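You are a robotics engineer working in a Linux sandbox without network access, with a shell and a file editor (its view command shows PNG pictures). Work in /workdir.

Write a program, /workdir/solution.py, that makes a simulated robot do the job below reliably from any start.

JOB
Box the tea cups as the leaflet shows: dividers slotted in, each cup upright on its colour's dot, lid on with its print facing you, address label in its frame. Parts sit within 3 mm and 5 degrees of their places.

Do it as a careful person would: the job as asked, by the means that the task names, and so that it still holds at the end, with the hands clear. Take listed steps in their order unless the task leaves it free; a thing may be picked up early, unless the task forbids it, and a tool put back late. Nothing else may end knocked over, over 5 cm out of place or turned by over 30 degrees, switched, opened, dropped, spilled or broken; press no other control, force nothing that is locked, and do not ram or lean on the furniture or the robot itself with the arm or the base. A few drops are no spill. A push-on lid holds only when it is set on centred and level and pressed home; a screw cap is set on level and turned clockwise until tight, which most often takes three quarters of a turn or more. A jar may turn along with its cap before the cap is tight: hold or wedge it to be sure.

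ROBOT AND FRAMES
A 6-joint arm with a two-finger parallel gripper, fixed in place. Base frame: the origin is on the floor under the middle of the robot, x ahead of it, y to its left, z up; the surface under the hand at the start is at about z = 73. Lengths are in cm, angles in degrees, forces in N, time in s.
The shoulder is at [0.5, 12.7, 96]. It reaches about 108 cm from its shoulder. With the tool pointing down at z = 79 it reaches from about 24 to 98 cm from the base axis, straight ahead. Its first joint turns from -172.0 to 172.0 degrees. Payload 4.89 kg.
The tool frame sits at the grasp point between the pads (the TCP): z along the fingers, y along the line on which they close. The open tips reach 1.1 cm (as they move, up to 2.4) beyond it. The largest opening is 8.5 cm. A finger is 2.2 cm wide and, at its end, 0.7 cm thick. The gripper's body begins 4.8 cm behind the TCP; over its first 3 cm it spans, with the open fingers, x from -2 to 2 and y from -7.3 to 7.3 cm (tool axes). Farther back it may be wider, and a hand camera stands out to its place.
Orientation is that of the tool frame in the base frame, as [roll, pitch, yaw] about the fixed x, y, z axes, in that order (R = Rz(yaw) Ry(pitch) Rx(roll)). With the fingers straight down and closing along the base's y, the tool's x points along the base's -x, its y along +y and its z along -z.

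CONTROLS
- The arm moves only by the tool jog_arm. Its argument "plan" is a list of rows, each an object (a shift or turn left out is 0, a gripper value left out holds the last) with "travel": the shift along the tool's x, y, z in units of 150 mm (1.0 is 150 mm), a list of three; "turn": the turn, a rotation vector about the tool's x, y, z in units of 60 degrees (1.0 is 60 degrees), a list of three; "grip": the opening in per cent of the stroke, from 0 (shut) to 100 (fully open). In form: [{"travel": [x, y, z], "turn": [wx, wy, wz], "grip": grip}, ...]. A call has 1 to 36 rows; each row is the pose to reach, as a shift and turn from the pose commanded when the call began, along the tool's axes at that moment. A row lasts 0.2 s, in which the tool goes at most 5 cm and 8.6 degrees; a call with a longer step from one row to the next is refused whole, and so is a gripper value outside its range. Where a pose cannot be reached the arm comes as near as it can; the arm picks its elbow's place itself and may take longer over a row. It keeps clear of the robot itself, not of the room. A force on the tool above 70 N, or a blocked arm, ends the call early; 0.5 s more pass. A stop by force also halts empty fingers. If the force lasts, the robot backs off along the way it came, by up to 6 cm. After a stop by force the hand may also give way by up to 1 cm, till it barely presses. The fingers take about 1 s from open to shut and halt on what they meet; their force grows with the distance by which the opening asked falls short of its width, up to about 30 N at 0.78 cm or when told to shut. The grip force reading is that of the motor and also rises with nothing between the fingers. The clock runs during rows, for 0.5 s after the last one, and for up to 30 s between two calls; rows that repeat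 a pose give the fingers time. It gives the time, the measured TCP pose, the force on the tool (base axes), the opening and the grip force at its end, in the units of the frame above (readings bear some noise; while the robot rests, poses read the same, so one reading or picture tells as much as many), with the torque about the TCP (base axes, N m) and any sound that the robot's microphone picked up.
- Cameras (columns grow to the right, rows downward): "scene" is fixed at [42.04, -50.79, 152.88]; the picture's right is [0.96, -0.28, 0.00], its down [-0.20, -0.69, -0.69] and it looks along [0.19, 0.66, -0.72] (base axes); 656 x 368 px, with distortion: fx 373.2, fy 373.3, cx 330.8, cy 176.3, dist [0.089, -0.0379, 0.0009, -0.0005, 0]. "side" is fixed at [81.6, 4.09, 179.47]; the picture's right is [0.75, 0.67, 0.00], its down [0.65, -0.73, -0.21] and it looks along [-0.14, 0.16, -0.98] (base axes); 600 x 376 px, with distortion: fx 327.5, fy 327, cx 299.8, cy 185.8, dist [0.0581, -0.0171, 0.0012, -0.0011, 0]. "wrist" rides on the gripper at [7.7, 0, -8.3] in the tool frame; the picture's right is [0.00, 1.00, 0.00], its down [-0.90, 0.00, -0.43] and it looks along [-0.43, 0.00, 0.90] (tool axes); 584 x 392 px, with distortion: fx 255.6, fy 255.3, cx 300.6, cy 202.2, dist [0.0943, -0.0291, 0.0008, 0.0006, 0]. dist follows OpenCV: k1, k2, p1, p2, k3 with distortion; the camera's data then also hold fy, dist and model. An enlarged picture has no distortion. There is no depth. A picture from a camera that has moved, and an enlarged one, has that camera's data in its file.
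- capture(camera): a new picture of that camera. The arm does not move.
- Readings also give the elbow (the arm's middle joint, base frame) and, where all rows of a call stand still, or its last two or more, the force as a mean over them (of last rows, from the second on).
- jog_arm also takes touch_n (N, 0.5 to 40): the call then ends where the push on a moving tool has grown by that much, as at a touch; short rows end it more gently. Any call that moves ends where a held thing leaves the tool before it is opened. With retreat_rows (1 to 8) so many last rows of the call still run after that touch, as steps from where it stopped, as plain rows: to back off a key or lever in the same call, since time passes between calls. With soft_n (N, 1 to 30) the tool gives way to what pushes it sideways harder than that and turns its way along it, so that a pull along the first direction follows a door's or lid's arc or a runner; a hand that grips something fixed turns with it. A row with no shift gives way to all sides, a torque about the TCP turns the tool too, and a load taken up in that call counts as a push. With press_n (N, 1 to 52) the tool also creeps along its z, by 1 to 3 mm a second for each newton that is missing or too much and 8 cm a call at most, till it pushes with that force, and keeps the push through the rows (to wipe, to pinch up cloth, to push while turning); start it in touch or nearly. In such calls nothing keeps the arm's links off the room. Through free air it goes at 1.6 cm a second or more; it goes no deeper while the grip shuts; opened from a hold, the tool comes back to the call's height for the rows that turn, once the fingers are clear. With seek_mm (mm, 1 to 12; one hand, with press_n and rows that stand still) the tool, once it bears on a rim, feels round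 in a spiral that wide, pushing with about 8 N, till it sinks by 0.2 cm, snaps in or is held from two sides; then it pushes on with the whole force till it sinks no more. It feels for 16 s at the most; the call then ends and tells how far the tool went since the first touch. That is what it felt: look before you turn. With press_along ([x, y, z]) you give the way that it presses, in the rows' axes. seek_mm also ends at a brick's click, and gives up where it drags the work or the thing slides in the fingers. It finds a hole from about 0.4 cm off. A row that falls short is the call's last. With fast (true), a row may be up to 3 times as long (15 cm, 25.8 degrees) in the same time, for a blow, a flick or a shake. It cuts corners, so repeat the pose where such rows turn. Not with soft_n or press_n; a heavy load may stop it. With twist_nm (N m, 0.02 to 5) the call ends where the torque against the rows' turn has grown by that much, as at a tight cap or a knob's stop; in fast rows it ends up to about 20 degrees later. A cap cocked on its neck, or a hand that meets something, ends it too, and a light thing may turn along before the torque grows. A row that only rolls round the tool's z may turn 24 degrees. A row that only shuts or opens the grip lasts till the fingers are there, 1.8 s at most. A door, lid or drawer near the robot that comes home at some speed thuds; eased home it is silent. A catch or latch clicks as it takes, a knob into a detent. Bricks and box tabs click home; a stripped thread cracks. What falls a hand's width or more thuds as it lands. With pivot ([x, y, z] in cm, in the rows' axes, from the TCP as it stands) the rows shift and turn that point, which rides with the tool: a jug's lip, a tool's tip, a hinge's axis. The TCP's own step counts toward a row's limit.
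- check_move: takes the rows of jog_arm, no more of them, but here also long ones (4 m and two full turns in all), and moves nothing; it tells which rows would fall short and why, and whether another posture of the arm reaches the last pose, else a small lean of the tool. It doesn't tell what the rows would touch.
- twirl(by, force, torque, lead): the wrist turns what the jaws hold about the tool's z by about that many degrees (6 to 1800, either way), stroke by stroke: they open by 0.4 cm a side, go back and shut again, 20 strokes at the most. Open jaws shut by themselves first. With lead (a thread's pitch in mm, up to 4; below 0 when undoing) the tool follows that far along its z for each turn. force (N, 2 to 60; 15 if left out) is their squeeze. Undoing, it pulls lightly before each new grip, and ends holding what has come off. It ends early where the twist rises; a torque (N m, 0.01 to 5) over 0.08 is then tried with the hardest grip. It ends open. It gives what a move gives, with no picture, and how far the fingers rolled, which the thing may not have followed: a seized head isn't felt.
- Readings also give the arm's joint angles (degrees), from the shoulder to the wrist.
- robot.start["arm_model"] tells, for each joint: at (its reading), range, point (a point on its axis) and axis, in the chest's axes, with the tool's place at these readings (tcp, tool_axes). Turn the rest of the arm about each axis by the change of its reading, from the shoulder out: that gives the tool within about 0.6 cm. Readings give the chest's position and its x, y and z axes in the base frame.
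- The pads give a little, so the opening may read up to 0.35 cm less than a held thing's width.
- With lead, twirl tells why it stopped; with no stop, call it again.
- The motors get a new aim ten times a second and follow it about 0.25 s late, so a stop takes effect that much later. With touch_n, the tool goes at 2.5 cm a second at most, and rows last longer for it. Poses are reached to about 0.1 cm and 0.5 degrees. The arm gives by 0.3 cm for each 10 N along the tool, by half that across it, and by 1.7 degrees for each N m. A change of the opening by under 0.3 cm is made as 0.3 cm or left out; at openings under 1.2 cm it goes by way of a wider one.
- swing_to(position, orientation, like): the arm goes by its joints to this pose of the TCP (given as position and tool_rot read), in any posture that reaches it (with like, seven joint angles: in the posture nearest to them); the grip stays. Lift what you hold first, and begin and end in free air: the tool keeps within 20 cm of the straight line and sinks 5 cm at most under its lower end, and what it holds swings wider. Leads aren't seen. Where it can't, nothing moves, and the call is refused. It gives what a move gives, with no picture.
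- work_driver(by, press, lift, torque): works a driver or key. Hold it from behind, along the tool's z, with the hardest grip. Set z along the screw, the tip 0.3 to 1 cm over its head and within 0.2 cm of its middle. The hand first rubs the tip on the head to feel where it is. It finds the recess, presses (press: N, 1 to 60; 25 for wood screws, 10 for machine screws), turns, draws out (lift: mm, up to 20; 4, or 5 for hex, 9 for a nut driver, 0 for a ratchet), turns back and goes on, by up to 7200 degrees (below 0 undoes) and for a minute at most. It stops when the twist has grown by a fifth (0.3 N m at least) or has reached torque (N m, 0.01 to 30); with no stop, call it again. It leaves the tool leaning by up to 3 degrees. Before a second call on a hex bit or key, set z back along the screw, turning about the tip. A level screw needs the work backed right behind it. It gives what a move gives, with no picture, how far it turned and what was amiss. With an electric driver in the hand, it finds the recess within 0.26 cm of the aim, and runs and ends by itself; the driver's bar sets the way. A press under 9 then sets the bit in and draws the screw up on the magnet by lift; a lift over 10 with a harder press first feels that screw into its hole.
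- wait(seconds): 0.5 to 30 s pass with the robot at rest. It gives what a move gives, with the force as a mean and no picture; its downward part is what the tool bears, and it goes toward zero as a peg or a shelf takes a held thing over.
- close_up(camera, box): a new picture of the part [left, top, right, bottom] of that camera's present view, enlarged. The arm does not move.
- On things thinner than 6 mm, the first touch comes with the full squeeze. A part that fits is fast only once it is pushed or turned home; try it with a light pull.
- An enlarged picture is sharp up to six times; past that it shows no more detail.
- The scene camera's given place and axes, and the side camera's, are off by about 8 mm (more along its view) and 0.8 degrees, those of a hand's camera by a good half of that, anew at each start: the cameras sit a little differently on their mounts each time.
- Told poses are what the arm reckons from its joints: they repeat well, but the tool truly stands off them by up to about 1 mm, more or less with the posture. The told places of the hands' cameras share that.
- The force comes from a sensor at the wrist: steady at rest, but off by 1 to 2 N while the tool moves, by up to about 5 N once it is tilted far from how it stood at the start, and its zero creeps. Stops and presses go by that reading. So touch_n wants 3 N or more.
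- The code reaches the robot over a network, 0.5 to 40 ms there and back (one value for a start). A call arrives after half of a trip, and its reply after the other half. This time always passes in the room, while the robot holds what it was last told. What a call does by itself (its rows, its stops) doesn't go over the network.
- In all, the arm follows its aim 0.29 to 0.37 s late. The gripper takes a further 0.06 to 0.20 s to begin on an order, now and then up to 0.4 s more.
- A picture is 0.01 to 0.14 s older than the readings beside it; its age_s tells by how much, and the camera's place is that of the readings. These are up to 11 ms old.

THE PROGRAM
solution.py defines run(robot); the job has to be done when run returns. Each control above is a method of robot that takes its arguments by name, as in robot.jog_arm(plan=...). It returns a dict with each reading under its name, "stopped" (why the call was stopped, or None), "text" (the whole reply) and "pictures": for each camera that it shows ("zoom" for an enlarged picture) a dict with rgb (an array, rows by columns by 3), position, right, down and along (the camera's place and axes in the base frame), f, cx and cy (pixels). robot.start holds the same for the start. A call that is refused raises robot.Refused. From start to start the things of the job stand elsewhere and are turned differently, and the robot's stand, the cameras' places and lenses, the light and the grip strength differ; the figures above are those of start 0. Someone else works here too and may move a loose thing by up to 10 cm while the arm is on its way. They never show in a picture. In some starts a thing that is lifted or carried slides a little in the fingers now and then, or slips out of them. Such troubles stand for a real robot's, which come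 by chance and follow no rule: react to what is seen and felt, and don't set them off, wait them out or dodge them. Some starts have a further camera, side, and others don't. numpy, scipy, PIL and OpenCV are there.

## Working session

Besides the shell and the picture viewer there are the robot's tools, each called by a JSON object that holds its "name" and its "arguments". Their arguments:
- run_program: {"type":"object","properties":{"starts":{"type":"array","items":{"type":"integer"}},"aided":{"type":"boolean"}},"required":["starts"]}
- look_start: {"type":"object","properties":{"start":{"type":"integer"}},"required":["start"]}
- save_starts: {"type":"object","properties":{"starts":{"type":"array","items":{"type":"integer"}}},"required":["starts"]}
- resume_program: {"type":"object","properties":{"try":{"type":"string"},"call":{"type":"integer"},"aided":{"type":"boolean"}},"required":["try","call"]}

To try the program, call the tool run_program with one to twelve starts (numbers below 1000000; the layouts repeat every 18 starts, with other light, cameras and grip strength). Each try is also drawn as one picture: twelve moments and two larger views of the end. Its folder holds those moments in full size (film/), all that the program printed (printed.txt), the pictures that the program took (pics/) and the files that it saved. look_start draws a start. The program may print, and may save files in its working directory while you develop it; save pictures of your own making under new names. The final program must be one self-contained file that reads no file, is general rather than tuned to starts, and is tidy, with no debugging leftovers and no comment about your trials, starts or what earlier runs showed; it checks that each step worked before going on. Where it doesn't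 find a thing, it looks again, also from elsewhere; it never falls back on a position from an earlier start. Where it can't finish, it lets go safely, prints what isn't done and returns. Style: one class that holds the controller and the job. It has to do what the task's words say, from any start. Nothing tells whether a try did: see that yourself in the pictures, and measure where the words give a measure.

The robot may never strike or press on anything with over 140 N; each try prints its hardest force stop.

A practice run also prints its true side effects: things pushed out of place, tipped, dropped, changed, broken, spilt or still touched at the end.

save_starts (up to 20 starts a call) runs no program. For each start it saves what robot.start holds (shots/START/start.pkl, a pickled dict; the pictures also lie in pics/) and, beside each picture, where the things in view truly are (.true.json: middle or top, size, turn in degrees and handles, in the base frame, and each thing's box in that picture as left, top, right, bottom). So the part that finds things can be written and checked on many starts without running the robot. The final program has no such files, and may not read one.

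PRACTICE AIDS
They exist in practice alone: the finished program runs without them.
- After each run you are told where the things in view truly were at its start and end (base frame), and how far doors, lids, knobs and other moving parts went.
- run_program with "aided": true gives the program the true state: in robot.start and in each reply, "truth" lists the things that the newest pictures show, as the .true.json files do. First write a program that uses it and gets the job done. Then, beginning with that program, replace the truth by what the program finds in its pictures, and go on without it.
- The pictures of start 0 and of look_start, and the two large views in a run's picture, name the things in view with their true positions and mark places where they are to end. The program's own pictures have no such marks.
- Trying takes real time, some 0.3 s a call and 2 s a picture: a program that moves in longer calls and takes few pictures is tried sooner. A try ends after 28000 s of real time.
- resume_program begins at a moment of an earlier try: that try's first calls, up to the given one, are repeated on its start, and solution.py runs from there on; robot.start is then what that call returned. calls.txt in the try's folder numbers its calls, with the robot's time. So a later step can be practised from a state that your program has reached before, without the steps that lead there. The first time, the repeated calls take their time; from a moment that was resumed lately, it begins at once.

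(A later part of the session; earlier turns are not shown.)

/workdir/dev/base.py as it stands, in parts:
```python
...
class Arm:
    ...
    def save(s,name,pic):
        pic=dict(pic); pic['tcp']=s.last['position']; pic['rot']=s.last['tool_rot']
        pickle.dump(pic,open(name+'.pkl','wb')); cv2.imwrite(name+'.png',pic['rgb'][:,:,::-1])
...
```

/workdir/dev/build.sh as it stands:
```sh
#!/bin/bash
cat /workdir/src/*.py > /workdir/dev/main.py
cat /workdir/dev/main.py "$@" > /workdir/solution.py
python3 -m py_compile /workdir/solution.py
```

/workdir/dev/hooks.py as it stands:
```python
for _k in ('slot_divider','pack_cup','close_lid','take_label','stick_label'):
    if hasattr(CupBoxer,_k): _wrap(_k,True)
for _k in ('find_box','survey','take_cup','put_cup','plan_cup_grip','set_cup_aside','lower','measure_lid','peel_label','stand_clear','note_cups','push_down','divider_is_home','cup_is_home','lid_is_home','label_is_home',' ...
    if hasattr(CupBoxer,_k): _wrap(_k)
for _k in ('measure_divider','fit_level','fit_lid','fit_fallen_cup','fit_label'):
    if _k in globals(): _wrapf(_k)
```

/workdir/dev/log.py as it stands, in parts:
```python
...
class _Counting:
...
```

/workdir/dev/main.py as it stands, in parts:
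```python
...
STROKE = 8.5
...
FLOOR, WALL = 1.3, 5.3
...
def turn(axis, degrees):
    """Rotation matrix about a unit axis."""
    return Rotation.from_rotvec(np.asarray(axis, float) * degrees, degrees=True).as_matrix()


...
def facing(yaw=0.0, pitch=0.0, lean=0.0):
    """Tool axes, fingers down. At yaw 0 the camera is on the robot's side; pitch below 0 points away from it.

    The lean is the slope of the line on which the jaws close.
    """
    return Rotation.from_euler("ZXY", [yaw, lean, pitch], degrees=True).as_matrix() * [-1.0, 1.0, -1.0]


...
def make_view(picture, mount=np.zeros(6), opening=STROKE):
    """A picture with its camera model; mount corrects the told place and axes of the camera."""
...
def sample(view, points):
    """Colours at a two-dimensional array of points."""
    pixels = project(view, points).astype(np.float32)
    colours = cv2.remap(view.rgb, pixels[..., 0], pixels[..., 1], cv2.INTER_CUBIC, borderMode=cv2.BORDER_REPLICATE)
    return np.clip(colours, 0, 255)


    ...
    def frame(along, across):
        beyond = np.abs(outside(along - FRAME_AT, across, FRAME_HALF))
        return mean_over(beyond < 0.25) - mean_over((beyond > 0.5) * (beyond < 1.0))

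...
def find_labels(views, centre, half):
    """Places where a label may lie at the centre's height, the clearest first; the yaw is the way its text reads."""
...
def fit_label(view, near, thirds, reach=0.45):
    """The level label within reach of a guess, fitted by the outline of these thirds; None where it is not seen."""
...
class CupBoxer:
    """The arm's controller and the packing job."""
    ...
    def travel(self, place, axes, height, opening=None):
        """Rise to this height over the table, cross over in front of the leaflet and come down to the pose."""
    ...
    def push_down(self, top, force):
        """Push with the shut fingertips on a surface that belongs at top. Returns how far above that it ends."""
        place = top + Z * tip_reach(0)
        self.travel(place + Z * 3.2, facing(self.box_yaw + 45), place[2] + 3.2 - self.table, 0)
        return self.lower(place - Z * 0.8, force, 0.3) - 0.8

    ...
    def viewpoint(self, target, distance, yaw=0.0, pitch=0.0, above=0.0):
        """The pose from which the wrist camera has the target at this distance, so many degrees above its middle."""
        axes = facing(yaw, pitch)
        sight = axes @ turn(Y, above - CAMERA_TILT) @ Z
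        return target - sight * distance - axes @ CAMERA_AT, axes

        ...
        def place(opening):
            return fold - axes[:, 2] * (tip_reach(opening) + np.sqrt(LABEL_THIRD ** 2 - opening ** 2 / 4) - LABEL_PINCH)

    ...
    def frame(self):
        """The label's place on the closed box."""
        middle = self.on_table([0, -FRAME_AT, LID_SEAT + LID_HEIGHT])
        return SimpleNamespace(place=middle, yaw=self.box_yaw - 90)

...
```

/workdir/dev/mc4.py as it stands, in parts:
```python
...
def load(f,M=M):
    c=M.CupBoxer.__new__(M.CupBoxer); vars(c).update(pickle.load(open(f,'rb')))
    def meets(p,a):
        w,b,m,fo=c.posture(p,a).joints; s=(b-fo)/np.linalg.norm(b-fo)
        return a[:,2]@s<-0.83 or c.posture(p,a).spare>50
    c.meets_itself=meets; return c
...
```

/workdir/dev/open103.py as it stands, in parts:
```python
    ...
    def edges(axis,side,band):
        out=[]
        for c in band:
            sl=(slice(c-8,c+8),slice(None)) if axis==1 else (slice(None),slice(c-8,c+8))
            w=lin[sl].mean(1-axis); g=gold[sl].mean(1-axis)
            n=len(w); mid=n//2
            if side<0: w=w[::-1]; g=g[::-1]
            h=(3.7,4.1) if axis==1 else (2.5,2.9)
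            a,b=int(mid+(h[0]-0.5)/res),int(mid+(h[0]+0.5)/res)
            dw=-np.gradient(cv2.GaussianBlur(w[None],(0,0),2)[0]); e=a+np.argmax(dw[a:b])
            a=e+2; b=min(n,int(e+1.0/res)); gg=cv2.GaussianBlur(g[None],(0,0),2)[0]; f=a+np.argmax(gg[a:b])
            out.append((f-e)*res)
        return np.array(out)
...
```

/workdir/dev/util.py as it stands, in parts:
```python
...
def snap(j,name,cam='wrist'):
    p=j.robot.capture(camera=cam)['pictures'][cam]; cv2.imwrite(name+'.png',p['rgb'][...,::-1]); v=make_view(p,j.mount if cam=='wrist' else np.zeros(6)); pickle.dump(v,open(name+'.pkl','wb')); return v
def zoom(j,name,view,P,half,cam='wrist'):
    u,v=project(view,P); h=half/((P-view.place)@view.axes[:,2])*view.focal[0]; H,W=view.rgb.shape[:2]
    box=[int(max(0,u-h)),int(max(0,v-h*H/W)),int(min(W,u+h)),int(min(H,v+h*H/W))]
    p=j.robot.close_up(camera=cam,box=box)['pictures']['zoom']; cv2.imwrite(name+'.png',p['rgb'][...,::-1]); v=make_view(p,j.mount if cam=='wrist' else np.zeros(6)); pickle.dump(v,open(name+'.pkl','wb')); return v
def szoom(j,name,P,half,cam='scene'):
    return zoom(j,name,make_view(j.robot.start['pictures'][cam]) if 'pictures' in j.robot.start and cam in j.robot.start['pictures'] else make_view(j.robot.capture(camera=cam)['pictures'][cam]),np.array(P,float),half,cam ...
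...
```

View /workdir/v/open_103.png

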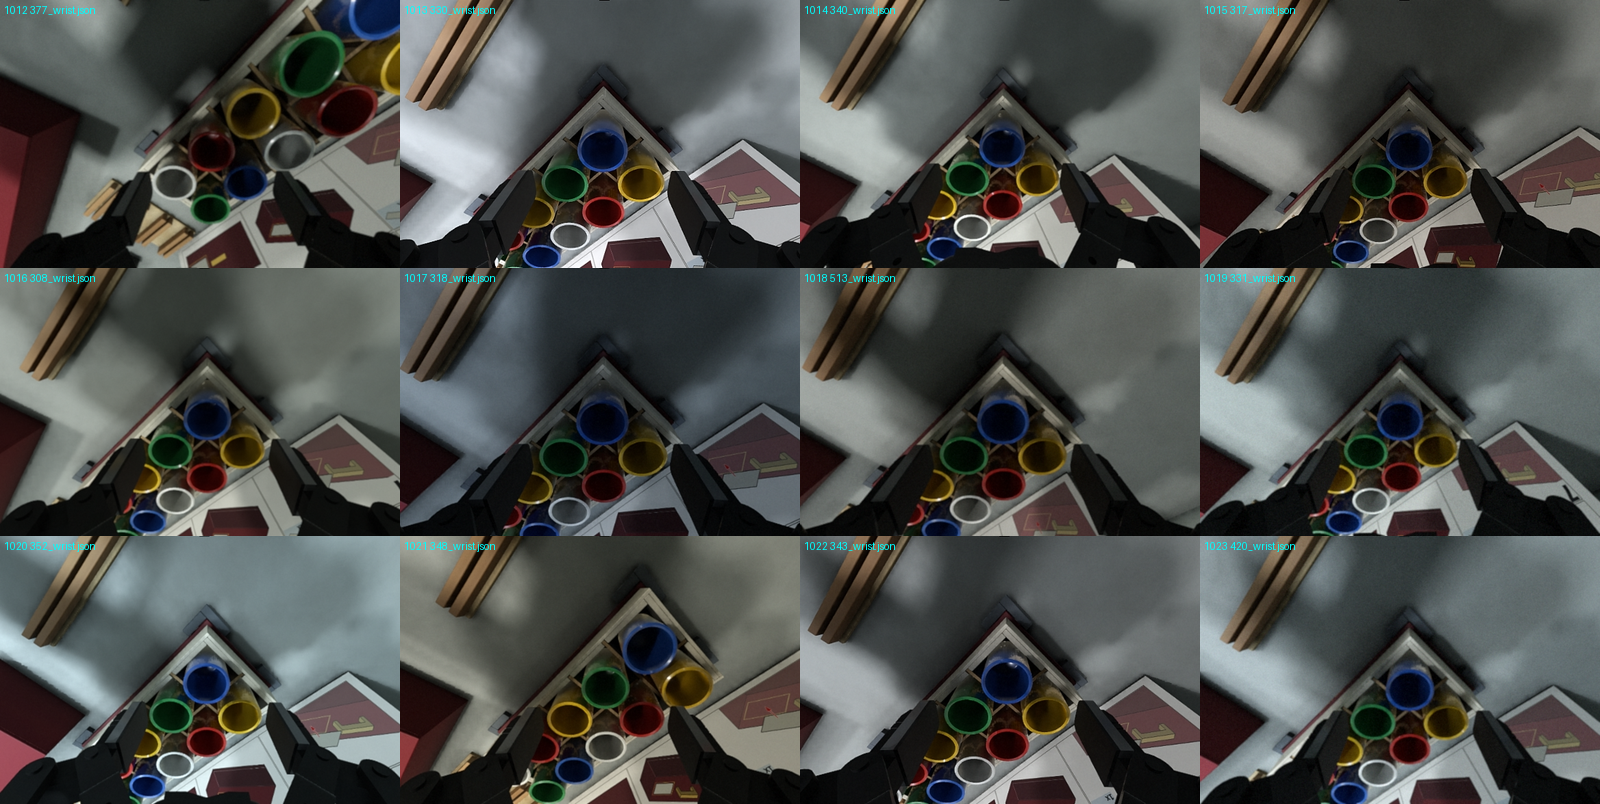

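View /workdir/v/labs_103.png

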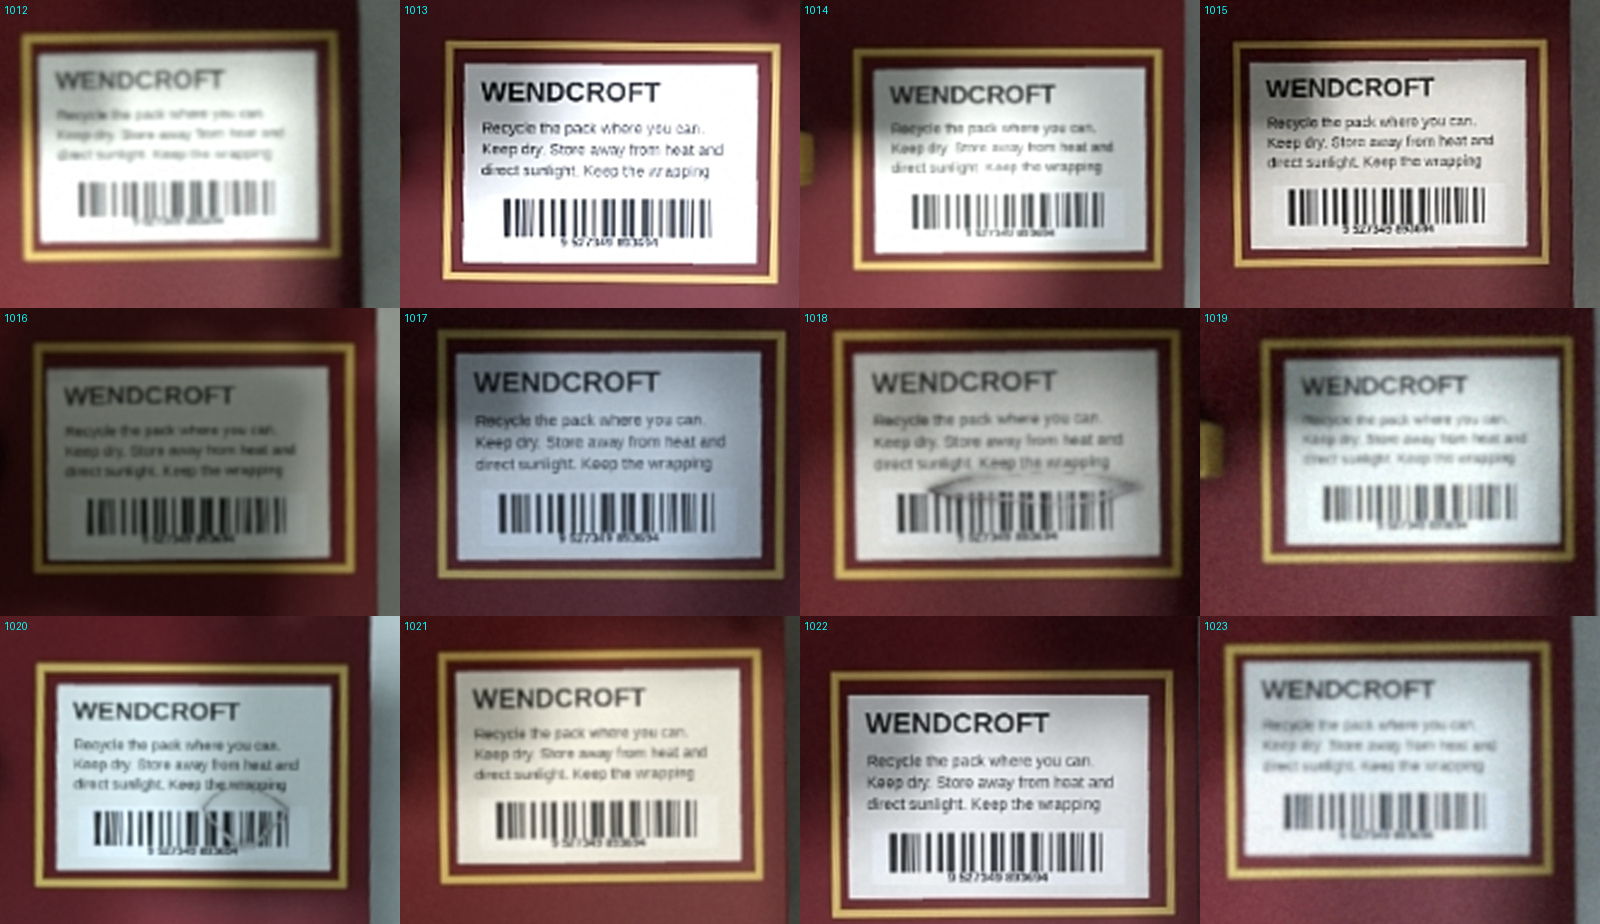

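```bash
cd /workdir && cat > dev/marks.py <<'E'
import sys,glob
from PIL import Image,ImageDraw
rows=[]
for d in sys.argv[1:]:
    fs=sorted(glob.glob('/workdir/runs/%s/pics/*_wrist.png'%d))
    print(d,[f[-13:-10] for f in fs[-12:]])
    rows.append(fs[-8:])
m=Image.new('RGB',(4*400,268*2*len(rows)))
for r,fs in enumerate(rows):
    for i,f in enumerate(fs):
        t=Image.open(f).convert('RGB').crop((150,50,450,251)).resize((400,268),Image.LANCZOS); ImageDraw.Draw(t).text((4,4),f.split('/')[3]+' '+f[-13:-10],fill=(0,255,255))
        m.paste(t,(400*(i%4),268*(2*r+i//4)))
m.save('/workdir/v/marks.png')
E
python3 dev/marks.py 103_start1018 103_start1020; tail -45 runs/103_start1020/calls.txt | cut -c1-200
```

```text
103_start1018 ['521', '526', '536', '539', '541', '547', '559', '562', '566', '576', '585', '600']
103_start1020 ['381', '383', '389', '402', '405', '408', '419', '424', '427', '437', '447', '461']
369 827.6 s jog_arm
370 830.1 s wait
371 830.1 s capture
372 831.3 s jog_arm
373 832.9 s jog_arm
374 838.9 s jog_arm
375 842.5 s jog_arm
376 842.5 s capture
377 846.2 s jog_arm
378 849.8 s jog_arm
379 849.8 s capture
380 853.0 s jog_arm
381 854.4 s jog_arm
382 856.9 s wait
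383 858.1 s jog_arm
384 860.6 s wait
385 862.3 s jog_arm
386 864.8 s wait
387 866.0 s jog_arm
388 868.5 s wait
389 868.5 s capture
390 869.8 s jog_arm
391 871.0 s jog_arm
392 872.2 s jog_arm
393 873.4 s jog_arm
394 874.7 s jog_arm
395 876.5 s jog_arm
396 878.1 s jog_arm
397 880.0 s jog_arm
398 880.0 s capture
399 882.4 s jog_arm
400 885.8 s jog_arm
401 887.0 s jog_arm
402 890.5 s jog_arm
403 892.0 s jog_arm
404 895.5 s jog_arm
405 896.6 s jog_arm
406 900.1 s jog_arm
407 901.5 s jog_arm
408 904.8 s jog_arm
409 906.0 s jog_arm
410 909.5 s jog_arm
411 912.5 s jog_arm
412 912.5 s capture
413 914.2 s jog_arm
```

View /workdir/v/marks.png

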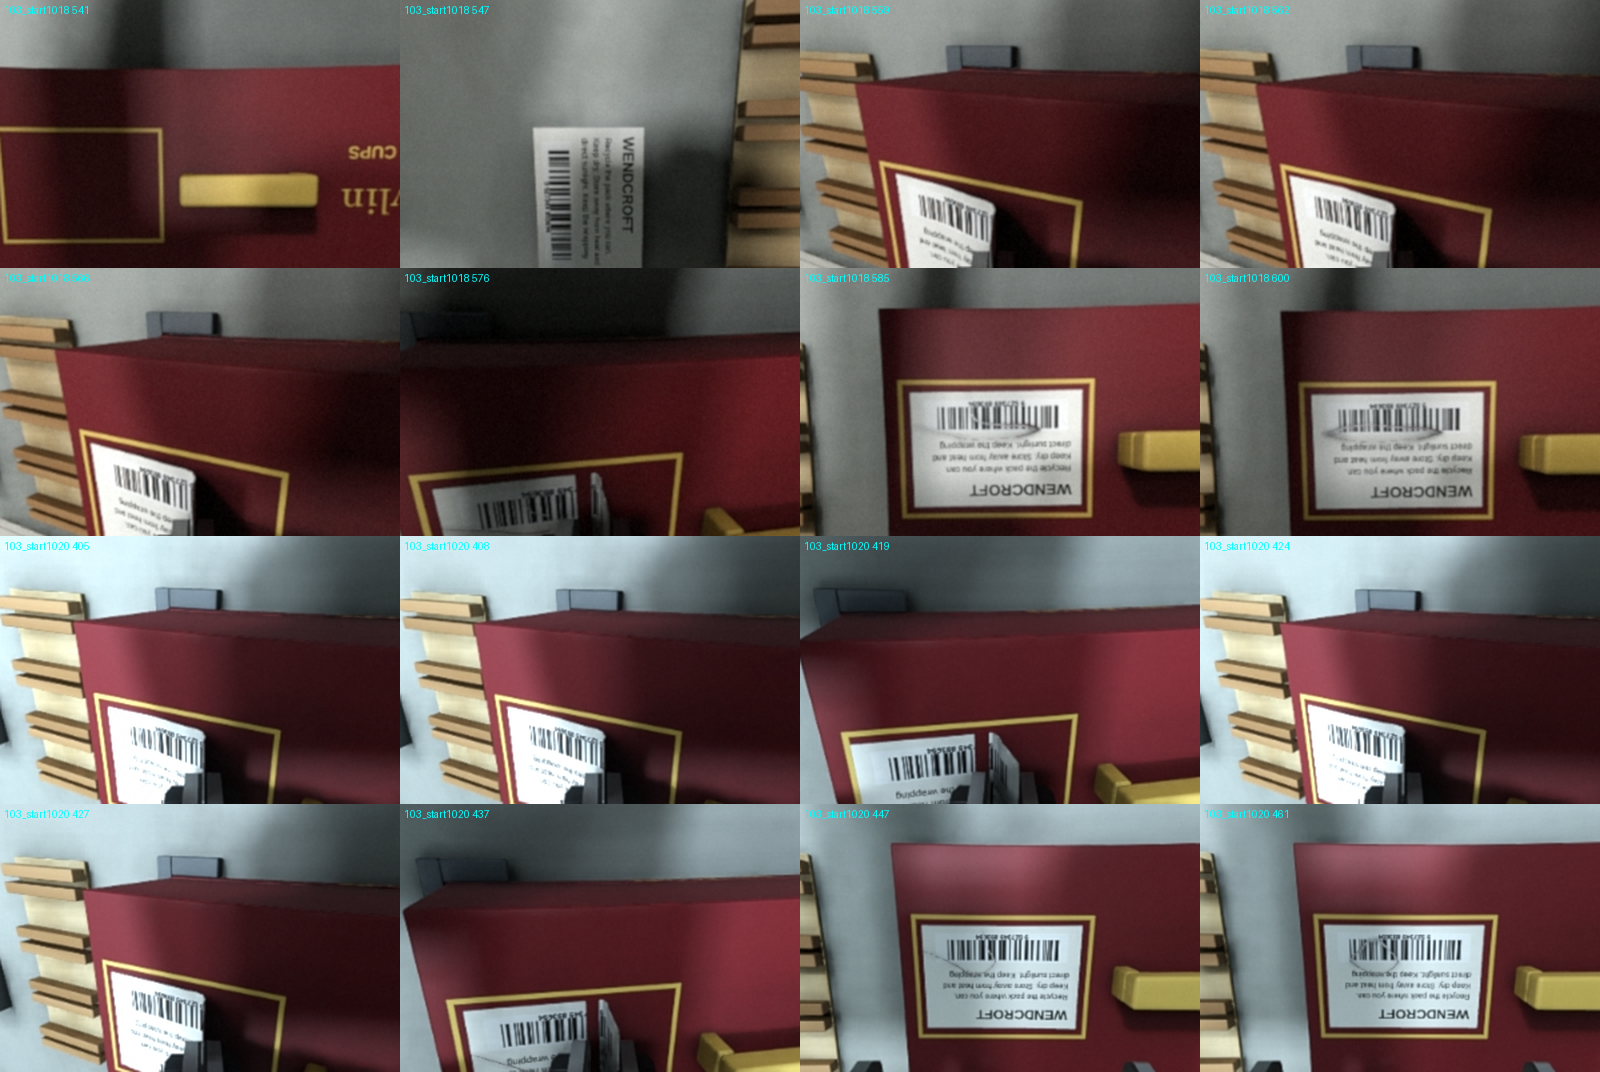

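```bash
cd /workdir && ls runs | sed 's/_start.*//' | sort | uniq -c | tail -22 | tr '\n' ' '; echo; ls runs/099_start266 | head -20; ls runs/099_start266/pics | tail -3; cat dev/log.py; cat dev/full.py
```

```text
      1 082       1 083       1 084       1 085       1 086       1 087       1 088       1 089       1 090      12 091       1 092       1 093       1 094      12 095      12 096       1 097      12 098      12 099      12 100       1 101       1 102      12 103 
calls.txt
film
film.png
log.txt
pics
printed.txt
solution.py
state110.pkl
state137.pkl
state154.pkl
state168.pkl
state182.pkl
state196.pkl
state210.pkl
state224.pkl
state238.pkl
state252.pkl
state265.pkl
state289.pkl
state313.pkl
456_wrist.png
471_wrist.json
471_wrist.png


# ---- debug harness
import pickle, sys, traceback
_n=[0]; _log=open('log.txt','w')
def _f(x):
    if isinstance(x,np.ndarray): return str(np.round(x,2).tolist()) if x.size<=4 else ('R%s'%np.round(Rotation.from_matrix(x).as_euler('xyz',degrees=True)).tolist() if x.shape==(3,3) else 'arr')
    if isinstance(x,(float,np.floating)): return '%.2f'%x
    if isinstance(x,SimpleNamespace): return 'view' if hasattr(x,'rgb') else '{'+' '.join(k+'='+_f(v) for k,v in vars(x).items())+'}'
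    if isinstance(x,(list,tuple)): return '['+' '.join(map(_f,x))+']'
    if callable(x): return 'fn'
    return str(x)
def L(*a): print(*a,file=_log,flush=True)
class _Counting:
    def __init__(s,r,n0=0): s.r=r; s.start=r.start; s.Refused=r.Refused; s.n=n0
    def __getattr__(s,k):
        f=getattr(s.r,k)
        def g(**kw):
            out=f(**kw); s.n+=1
            if k=='jog_arm':
                L('    #%d'%s.n,'t',out['t'],len(kw['plan']),{a:b for a,b in kw.items() if a!='plan'} or '',out['position'],out['tool_rot'],'F',out.get('mean force',out['ft_force']),'M',out['moment'],'o',out['opening'],out['finger_force'],(out['stopped'] or '')[:110],*[l for l in out['text'].split('\n') if any(w in l for w in ('sound','heard','short','thud','click'))])
            return out
        return g
def _wrap(name,save=False):
    f=getattr(CupBoxer,name)
    def g(s,*a,**k):
        L('>',name,*map(_f,a),'#%d'%s.robot.n)
        if save: pickle.dump({k:v for k,v in vars(s).items() if k not in ('robot','views')},open('state%d.pkl'%s.robot.n,'wb'))
        try: out=f(s,*a,**k)
        except Trouble as e:
            L('!!',name,e)
            if not getattr(e,'told',0): print('!!',name,'#%d'%s.robot.n,str(e)[:150]); e.told=1
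            raise
        if name.endswith('is_home') and not out: print('!! not home',name,'#%d'%s.robot.n)
        if out is not None and name not in('survey',): L('<',name,_f(out))
        if name=='survey': [L('   <',_f(x)) for x in s.cups+s.dividers+[s.lid,*s.labels,s.leaflet]]
        if name=='find_box': L('<',_f(s.box),_f(s.box_yaw),s.mount.round(2),s.balance.round(2),s.dot_colours)
        return out
    setattr(CupBoxer,name,g)
def _wrapf(name):
    f=globals()[name]
    def g(*a,**k):
        out=f(*a,**k); L('  =',name,_f(out)); return out
    globals()[name]=g
_look=CupBoxer.look
def look(s,*a,**k):
    v=_look(s,*a,**k); who=sys._getframe(1); 
    while who.f_code.co_name in ('look_at','see_label','<listcomp>','g'): who=who.f_back
    who=who.f_code.co_name; L('  look',who,'#%d'%s.robot.n)
    if who not in ('calibrate','find_box'):
        w=SimpleNamespace(**vars(v)); w.rgb=np.clip(v.rgb,0,255).astype(np.uint8); w.tool=s.pose(); n='v%03d_%s'%(s.robot.n,who)
        pickle.dump(w,open(n+'.pkl','wb'))
    return v
CupBoxer.look=look
exec(open('/workdir/dev/hooks.py').read())
_run=run
def run(robot): _run(_Counting(robot))
```

```bash
cd /workdir && cat > dev/blis.py <<'E'
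"""Rectify the label in the last picture of each try and show how it differs from the median label."""
import sys,glob,json,os
sys.path.insert(0,'/workdir/dev')
import numpy as np, cv2
import main as M
from types import SimpleNamespace as NS
from PIL import Image,ImageDraw
def view(j):
    p=json.load(open(j)); p['rgb']=cv2.imread(j[:-5]+'.png')[:,:,::-1].copy(); return M.make_view(p)
def label(j):
    v=view(j)
    a=v.axes[:,2]; c=v.place+a*(81.05-v.place[2])/a[2]
    for g in M.find_labels([v],c,8)[:2]:
        l=M.fit_label(v,g,(-1,0,1))
        if l:
            R=M.turn(M.Z,l.yaw); xs=np.arange(-3.6,3.6,0.025); ys=np.arange(2.4,-2.4,-0.025)
            G=l.place+xs[None,:,None]*R[:,0]+ys[:,None,None]*R[:,1]
            return M.sample(v,G).mean(-1)
if __name__=='__main__':
    out=[]
    for r in sys.argv[2:]:
        for d in sorted(glob.glob('/workdir/runs/%s_*'%r)):
            js=sorted(glob.glob(d+'/pics/*_wrist.json'))
            im=label(js[-1]) if js else None
            if im is not None: out.append((d.split('/')[-1].replace('start',''),im))
    n=8; w,h=200,133
    m=Image.new('L',(n*w,h*((len(out)+n-1)//n)))
    for i,(name,im) in enumerate(out):
        bg=cv2.GaussianBlur(cv2.morphologyEx(im,cv2.MORPH_CLOSE,np.ones((41,41))),(0,0),10)
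        t=Image.fromarray(np.uint8(np.clip((im/bg-0.45)/0.6,0,1)*255)).resize((w,h),Image.LANCZOS); ImageDraw.Draw(t).text((135,2),name,fill=0)
        m.paste(t,(w*(i%n),h*(i//n)))
    m.save('/workdir/v/%s.png'%sys.argv[1]); print(len(out))
E
python3 dev/blis.py blis_a 095 096 098 099 100 103
```

```text
52
```

View /workdir/v/blis_a.png

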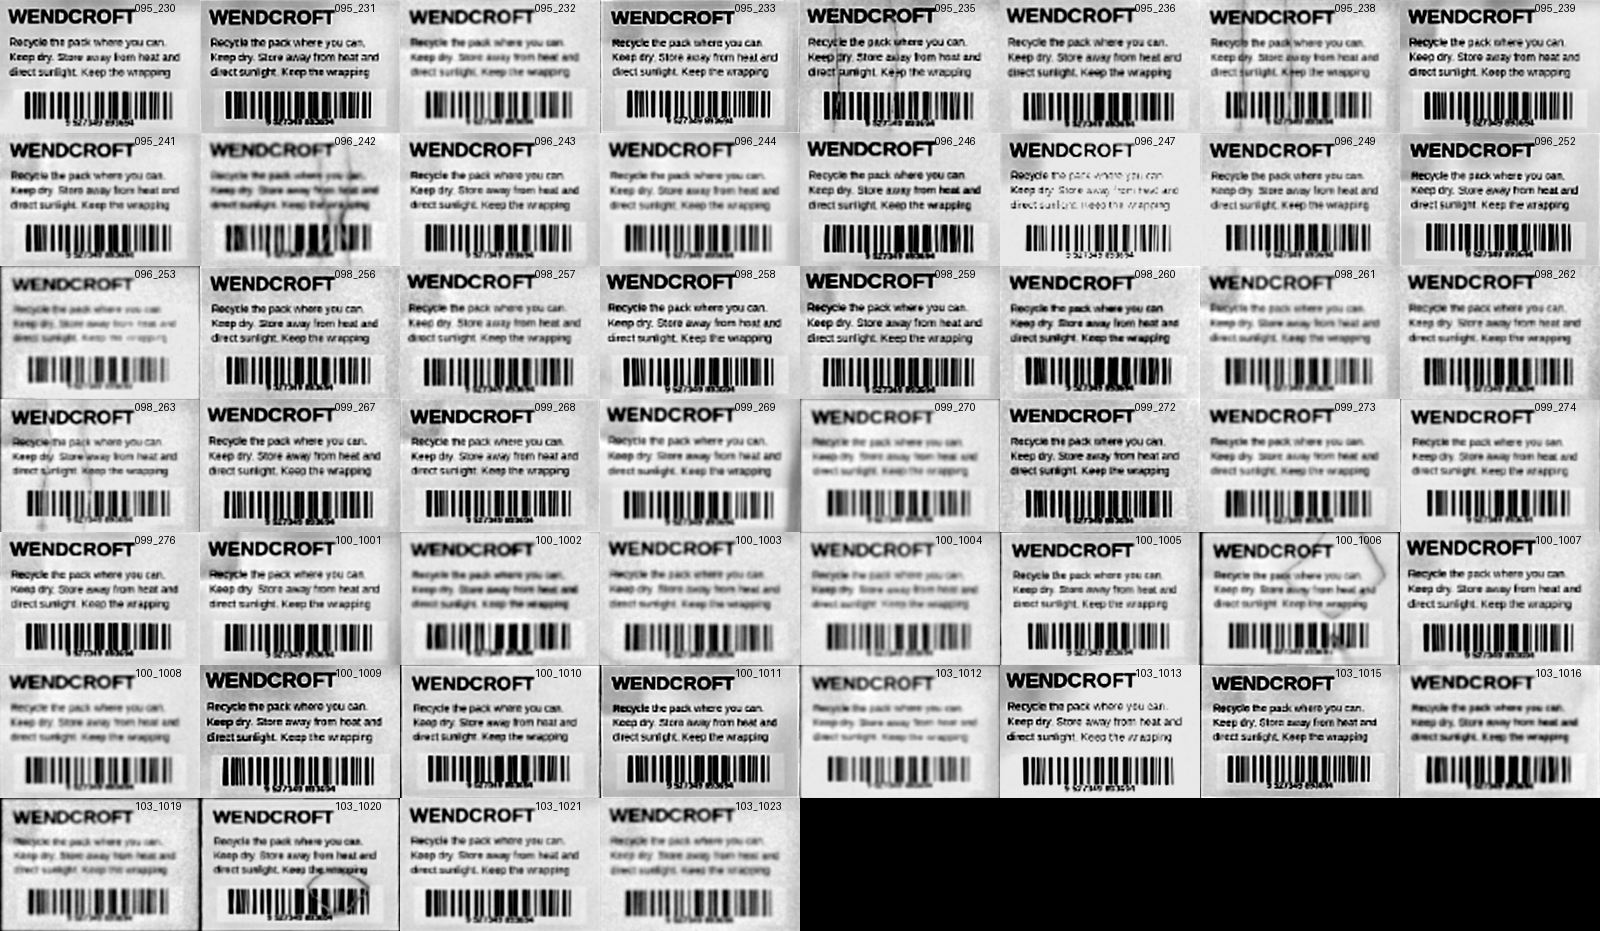

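```bash
cd /workdir && cat dev/util.py; cat dev/c3.py; tail -5 runs/103_start1018/calls.txt; ls dev/l*.py; sed -n 1,60p dev/l12.py
```

```text
import pickle, os
def say(j,tag=''):
    r=j.reading
    print(tag,'t',r['t'],r['position'],r['tool_rot'],'F',r.get('mean force',r['ft_force']),'M',r['moment'],'o',r['opening'],r['finger_force'],r['stopped'],r.get('sound',''))
def keep(j,name='state.pkl'):
    pickle.dump(dict((k,v) for k,v in vars(j).items() if k not in('robot',)),open(name,'wb'))
def restore(robot,path):
    j=CupBoxer(robot); st=pickle.load(open(path,'rb')); st.pop('reading',None); a,b=st.pop('aim'),st.pop('aim_axes'); j.__dict__.update(st)
    if np.linalg.norm(a-j.aim)<0.2: j.aim,j.aim_axes=a,b
    return j
def snap(j,name,cam='wrist'):
    p=j.robot.capture(camera=cam)['pictures'][cam]; cv2.imwrite(name+'.png',p['rgb'][...,::-1]); v=make_view(p,j.mount if cam=='wrist' else np.zeros(6)); pickle.dump(v,open(name+'.pkl','wb')); return v
def zoom(j,name,view,P,half,cam='wrist'):
    u,v=project(view,P); h=half/((P-view.place)@view.axes[:,2])*view.focal[0]; H,W=view.rgb.shape[:2]
    box=[int(max(0,u-h)),int(max(0,v-h*H/W)),int(min(W,u+h)),int(min(H,v+h*H/W))]
    p=j.robot.close_up(camera=cam,box=box)['pictures']['zoom']; cv2.imwrite(name+'.png',p['rgb'][...,::-1]); v=make_view(p,j.mount if cam=='wrist' else np.zeros(6)); pickle.dump(v,open(name+'.pkl','wb')); return v
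def szoom(j,name,P,half,cam='scene'):
    return zoom(j,name,make_view(j.robot.start['pictures'][cam]) if 'pictures' in j.robot.start and cam in j.robot.start['pictures'] else make_view(j.robot.capture(camera=cam)['pictures'][cam]),np.array(P,float),half,cam)
def slant(az,elev,flip=False):
    az,e=np.radians([az,elev]); z=np.array([np.cos(az)*np.cos(e),np.sin(az)*np.cos(e),-np.sin(e)])
    y=np.array([np.cos(az)*np.sin(e),np.sin(az)*np.sin(e),np.cos(e)])*(-1 if flip else 1)
    return np.array([np.cross(y,z),y,z]).T
class Eye:
    def __init__(s,j):
        s.j=j; s.sv=make_view(j.robot.capture(camera='scene')['pictures']['scene']); s.w=j.look()
    def wview(s):
        p,R=s.j.pose(); v=SimpleNamespace(**vars(s.w)); c,t=np.cos(np.radians(25.4)),np.sin(np.radians(25.4))
        v.place=p+R@CAMERA_AT; v.axes=R@np.array([[0,1,0],[-c,0,-t],[-t,0,c]]).T; return v
    def __call__(s,n,P,hw=6,hs=7,scene=True):
        P=np.array(P,float); say(s.j,n); zoom(s.j,n+'w',s.wview(),P,hw)
        if scene: zoom(s.j,n+'s',s.sv,P,hs,'scene')
def pick_case(robot,cases):
    def tm(c): return [float(l.split()[1]) for l in open('/workdir/runs/%s/calls.txt'%c[0]) if l.startswith('%d '%c[1])][0]
    run_,n=min(cases,key=lambda c:abs(tm(c)-robot.start['t']))
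    return restore(_Counting(robot,n),'/workdir/runs/%s/state%d.pkl'%(run_,n))
def run(robot):
    st=pickle.load(open('/workdir/runs/101_start1000/state52.pkl','rb'))
    j=CupBoxer(_Counting(robot,491))
    for k in ('mount','balance','table','box','box_axes','box_yaw','dot_colours','leaflet','ground','racks'): setattr(j,k,st[k])
    j.stand_clear(); j.survey()
    steps=j.steps()
    for row,off in ((steps[2],0),(steps[3],5)):
        row[:]=[p for k,p in enumerate(row) if not j.cup_near(j.in_box(CELLS[k+off]),2)]
        print([p.name for p in row]); j.complete(row)
    print('done')
546 1136.7 s jog_arm
547 1140.2 s jog_arm
548 1143.5 s jog_arm
549 1143.5 s capture
550 1145.3 s jog_arm
dev/l1.py
dev/l10.py
dev/l11.py
dev/l12.py
dev/l2.py
dev/l3.py
dev/l4.py
dev/l5.py
dev/l6.py
dev/l7.py
dev/l8.py
dev/l9.py
dev/lid.py
dev/lint.py
dev/log.py
dev/ls.py
CASES=[('074_start212',374),('060_start187',298),('060_start167',345),('060_start157',310),('060_start171',371)]
def run(robot):
    j=pick_case(robot,CASES)
    def m():
        miss=j.laid_label_miss()
        return 'None' if not miss else '%.2f/%.2f'%tuple(miss[0][:2])
    if not j.holds_label(): j.take_label()
    goal = j.frame(); goal.pinch = LABEL_PINCH - 0.1; goal.place -= turn(Z, goal.yaw) @ X * LABEL_CREEP
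    place, axes = label_path(goal, LETTING_DOWN)[0]
    j.travel(place + Z * 0.6, axes, 22)
    N=20
    for k in range(N):
        n=j.robot.n; j.lay_label(goal); n=(j.robot.n-n)//3
        j.pin_label(); print(n,m(),end=' | ')
        try:
            if k<N-1: j.peel_label(goal)
        except Trouble: return
    j.leave_label()
    print(j.label_miss(*j.see_label(j.frame().place, 16, 0, 20, (-1, 0, 1))))
```

```bash
cd /workdir && cat > dev/k1.py <<'E'
def run(robot):
    j=CupBoxer(_Counting(robot,550))
    j.box=np.array([82.5,17.0,74.2]); j.box_yaw=0.0; j.box_axes=np.eye(3); j.table=j.box[2]-FLOOR
    j.leaflet=SimpleNamespace(place=np.array([96.,17,73.5]),yaw=0.0)
    P=j.frame().place
    def shot(name,d,yaw,pitch):
        place,axes=j.viewpoint(P,d,yaw,pitch,4); j.travel(place,axes,20,STROKE)
        v=snap(j,name); zoom(j,name+'z',v,P,5.5)
    shot('a',16,0,20); shot('b',16,0,-15); shot('c',18,0,-35); shot('d',18,-60,-20)
    szoom(j,'s',P,7)
    try: szoom(j,'t',P,7,'side')
    except Exception as e: print(e)
    for x,y in ((-0.7,-1.2),(-0.7,0),(-0.7,-2.4),(-0.7,1.2),(1.2,-1.2),(-4,0)):
        print(x,y,round(j.push_down(P+[x,y,0],10),3))
    shot('e',16,0,20)
    robot.wait(seconds=10); shot('f',16,0,20)
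E
dev/build.sh dev/log.py dev/util.py dev/k1.py
```

```text
(no output)
```

{"name": "resume_program", "arguments": {"try": "103_start1018", "call": 550}}

```text
start 1018: the program ran to its end; ended at 1202 s after 35 calls; force stops 0; side effects: none; picture: runs/104_start1018/film.png
truly, at the start (base frame, cm): long divider middle [65.0, 23.0, 75.5], turned -90.0 degrees; short divider middle [77.5, -7.0, 75.5], turned -90.0 degrees; short divider middle [82.0, -7.0, 75.5], turned -90.0 degrees; short divider middle [86.5, -7.0, 75.5], turned -90.0 degrees; short divider middle [91.0, -7.0, 75.5], turned -90.0 degrees; blue tea cup middle [75.0, 36.6, 76.1], turned 3.0 degrees; green tea cup middle [78.9, 51.7, 76.1], turned -76.0 degrees; yellow tea cup middle [89.8, 54.7, 76.1], turned -44.0 degrees; red tea cup middle [71.8, 43.2, 76.1], turned 30.0 degrees; white tea cup middle [93.4, 35.5, 76.1], turned -35.0 degrees; yellow tea cup middle [94.9, 28.8, 76.1], turned -84.0 degrees; red tea cup middle [70.1, 22.6, 76.1], turned 65.0 degrees; white tea cup middle [68.6, 52.4, 76.1], turned 38.0 degrees; blue tea cup middle [98.5, 48.9, 76.1], turned 117.0 degrees; green tea cup middle [59.4, 32.4, 76.1], turned 119.0 degrees; gift box lid middle [65.2, -8.2, 77.8], turned -93.0 degrees
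truly, at the end (base frame, cm): gift box lid middle [82.6, 17.1, 79.0], turned -90.0 degrees; white address label middle [82.6, 8.7, 81.0], turned -89.0 degrees; gift box middle [82.5, 17.0, 75.6], turned -90.0 degrees; cup set leaflet middle [104.6, 3.3, 86.3], turned -90.0 degrees; grooved post middle [63.5, -29.0, 79.5], turned -90.0 degrees
-0.7 -1.2 0.012
-0.7 0 0.022
-0.7 -2.4 0.022
-0.7 1.2 0.032
1.2 -1.2 -0.008
-4 0 -0.038
```

```bash
cd /workdir && ls runs/104_start1018/*.png; python3 - <<'E'
from PIL import Image,ImageDraw
import os
ns=[n for n in ['az','bz','cz','dz','s','t','ez','fz'] if os.path.exists('runs/104_start1018/%s.png'%n)]
m=Image.new('RGB',(3*530,3*356))
for i,n in enumerate(ns):
    t=Image.open('runs/104_start1018/%s.png'%n).convert('RGB').resize((530,356)); ImageDraw.Draw(t).text((4,4),n,fill=(0,255,255)); m.paste(t,(530*(i%3),356*(i//3)))
m.save('v/k1.png')
E
```

```text
runs/104_start1018/a.png
runs/104_start1018/az.png
runs/104_start1018/b.png
runs/104_start1018/bz.png
runs/104_start1018/c.png
runs/104_start1018/cz.png
runs/104_start1018/d.png
runs/104_start1018/dz.png
runs/104_start1018/e.png
runs/104_start1018/ez.png
runs/104_start1018/f.png
runs/104_start1018/film.png
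runs/104_start1018/fz.png
runs/104_start1018/s.png
runs/104_start1018/t.png
```

View /workdir/v/k1.png

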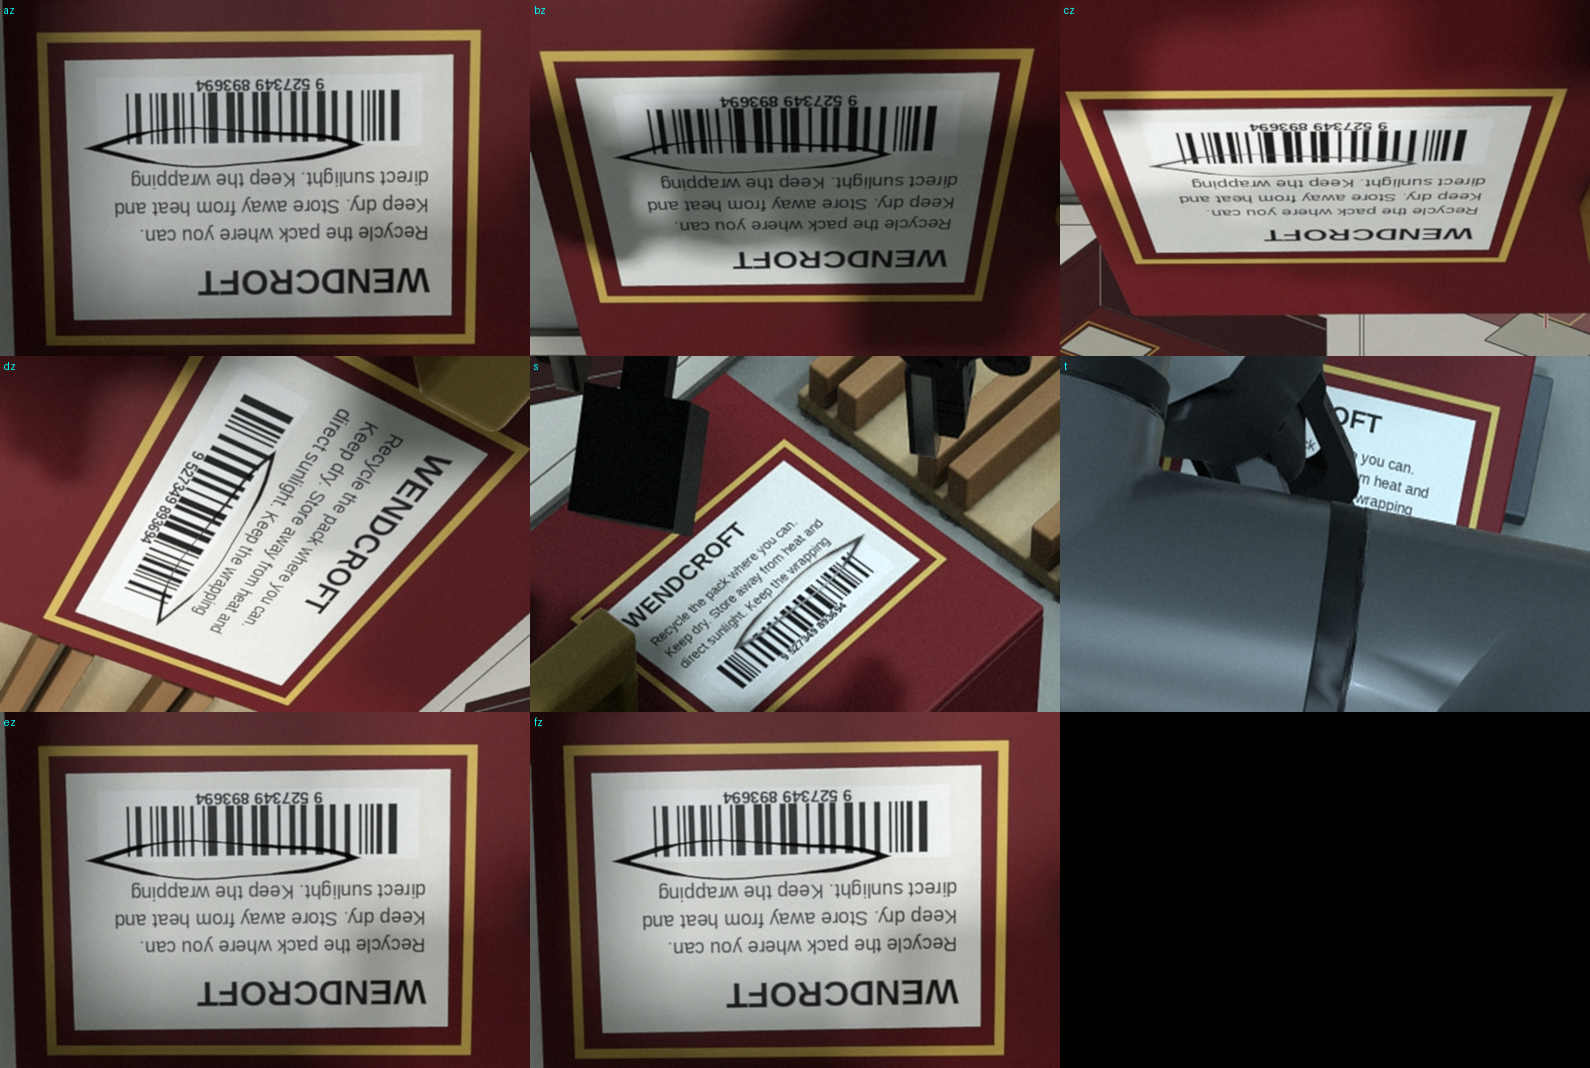

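```bash
cd /workdir && sed -i 's/a,b=int(mid+(h\[0\]-0.5)\/res),int(mid+(h\[0\]+0.5)\/res)/a,b=int(mid+(h[0]-0.9)\/res),min(n-12,int(mid+(h[0]+0.95)\/res)); last=a+np.flatnonzero(w[a:b]>0.45*w[a:b].max())[-1]; a,b=last-8,last+8/' dev/open103.py && python3 dev/open103.py 103
cat > dev/k2.py <<'E'
def run(robot):
    j=CupBoxer(robot)
    j.table=72.9
    j.travel(np.array([66.,22,105]),facing(0,-20),30,STROKE)
    robot.capture(camera='wrist')
    r=robot.capture(camera='scene')
    for t in r.get('truth',[]): print({k:v for k,v in t.items() if k in ('name','middle','turn','label')})
E
dev/build.sh dev/k2.py
```

```text
1012 label off the frame: along -0.8 mm, across 0.3 mm, total 0.8 mm, turn 0.2 deg gaps [0.33, 0.48, 0.44, 0.38]
1013 label off the frame: along 1.0 mm, across 1.2 mm, total 1.6 mm, turn 1.8 deg gaps [0.41, 0.21, 0.49, 0.24]
1014 label off the frame: along 0.6 mm, across 0.4 mm, total 0.8 mm, turn -0.5 deg gaps [0.46, 0.33, 0.45, 0.37]
1015 label off the frame: along -0.7 mm, across 0.5 mm, total 0.8 mm, turn -0.5 deg gaps [0.35, 0.48, 0.46, 0.37]
1016 label off the frame: along -1.0 mm, across 1.5 mm, total 1.8 mm, turn -0.5 deg gaps [0.27, 0.48, 0.57, 0.27]
1017 label off the frame: along -0.5 mm, across 0.5 mm, total 0.7 mm, turn -0.4 deg gaps [0.4, 0.5, 0.49, 0.4]
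1018 label off the frame: along -0.2 mm, across 0.3 mm, total 0.4 mm, turn -0.5 deg gaps [0.42, 0.47, 0.49, 0.43]
1019 label off the frame: along 1.3 mm, across 0.5 mm, total 1.4 mm, turn 0.2 deg gaps [0.52, 0.27, 0.45, 0.36]
1020 label off the frame: along 0.5 mm, across 0.5 mm, total 0.8 mm, turn -0.1 deg gaps [0.46, 0.35, 0.46, 0.35]
1021 label off the frame: along -0.5 mm, across 0.1 mm, total 0.5 mm, turn 0.0 deg gaps [0.38, 0.47, 0.44, 0.42]
1022 label off the frame: along -1.1 mm, across 0.7 mm, total 1.3 mm, turn 0.4 deg gaps [0.35, 0.56, 0.52, 0.38]
1023 label off the frame: along -0.5 mm, across -0.4 mm, total 0.6 mm, turn 0.6 deg gaps [0.37, 0.46, 0.38, 0.45]
```

{"name": "resume_program", "arguments": {"try": "103_start1020", "call": 413, "aided": true}}

```text
start 1020: the program ran to its end; ended at 918 s after 3 calls; force stops 0; side effects: none; picture: runs/105_start1020/film.png
truly, at the start (base frame, cm): long divider middle [70.0, 28.0, 75.5], turned -90.0 degrees; short divider middle [82.5, -2.0, 75.5], turned -90.0 degrees; short divider middle [87.0, -2.0, 75.5], turned -90.0 degrees; short divider middle [91.5, -2.0, 75.5], turned -90.0 degrees; short divider middle [96.0, -2.0, 75.5], turned -90.0 degrees; blue tea cup middle [76.9, 20.2, 76.1], turned -165.0 degrees; green tea cup middle [76.2, 51.7, 76.1], turned 70.0 degrees; yellow tea cup middle [63.0, 55.9, 76.1], turned 158.0 degrees; red tea cup middle [62.8, 43.3, 76.1], turned -25.0 degrees; white tea cup middle [65.5, 33.1, 76.1], turned 45.0 degrees; yellow tea cup middle [89.7, 42.5, 76.1], turned 167.0 degrees; red tea cup middle [70.5, 58.5, 76.1], turned 92.0 degrees; white tea cup middle [78.1, 59.5, 76.1], turned 177.0 degrees; blue tea cup middle [90.5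, 57.2, 76.1], turned 50.0 degrees; green tea cup middle [69.8, 52.3, 76.1], turned 7.0 degrees; gift box lid middle [72.1, 0.2, 77.8], turned -94.0 degrees
truly, at the end (base frame, cm): long divider middle [87.4, 22.1, 76.2], turned -90.0 degrees; short divider middle [87.5, 24.5, 76.2], turned 0.0 degrees; short divider middle [87.4, 19.6, 76.2], turned 0.0 degrees; short divider middle [87.4, 14.7, 76.2], turned 0.0 degrees; short divider middle [87.4, 29.5, 76.2], turned 0.0 degrees; blue tea cup middle [89.8, 17.1, 77.3], turned -150.0 degrees; green tea cup middle [84.9, 27.0, 77.3], turned 69.0 degrees; yellow tea cup middle [89.8, 31.7, 77.3], turned 158.0 degrees; red tea cup middle [89.9, 27.0, 77.3], turned -24.0 degrees; white tea cup middle [89.8, 22.1, 77.3], turned 45.0 degrees; yellow tea cup middle [85.0, 22.1, 77.3], turned 168.0 degrees; red tea cup middle [84.9, 17.2, 77.3], turned 93.0 degrees; white tea cup middle [84.9, 12.1, 77.3], turned 177.0 degrees; blue tea cup middle [84.8, 32.0, 77.3], turned 50.0 degrees; green tea cup middle [89.9, 12.2, 77.3], turned 12.0 degrees; gift box lid middle [87.5, 22.1, 79.0], turned -90.0 degrees
{'name': 'long divider'}
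{'name': 'short divider'}
{'name': 'short divider'}
{'name': 'short divider'}
{'name': 'short divider'}
{'name': 'blue tea cup'}
{'name': 'green tea cup'}
{'name': 'yellow tea cup'}
{'name': 'red tea cup'}
{'name': 'white tea cup'}
{'name': 'yellow tea cup'}
{'name': 'red tea cup'}
{'name': 'white tea cup'}
{'name': 'blue tea cup'}
{'name': 'green tea cup'}
{'name': 'gift box lid'}
```

```bash
cd /workdir && cat > dev/k2.py <<'E'
def run(robot):
    j=CupBoxer(robot)
    j.table=72.9
    def tell(r):
        for t in r.get('truth',[]):
            if 'box' in t['name'] or 'label' in t['name']: print({k:v for k,v in t.items() if k!='box'})
    j.travel(np.array([72.,22,98]),facing(0,-25),30,STROKE)
    tell(robot.capture(camera='wrist'))
    tell(robot.close_up(camera='wrist',box=[150,60,450,260]))
    tell(robot.close_up(camera='scene',box=[200,80,460,280]))
E
dev/build.sh dev/k2.py
```

```text
(no output)
```

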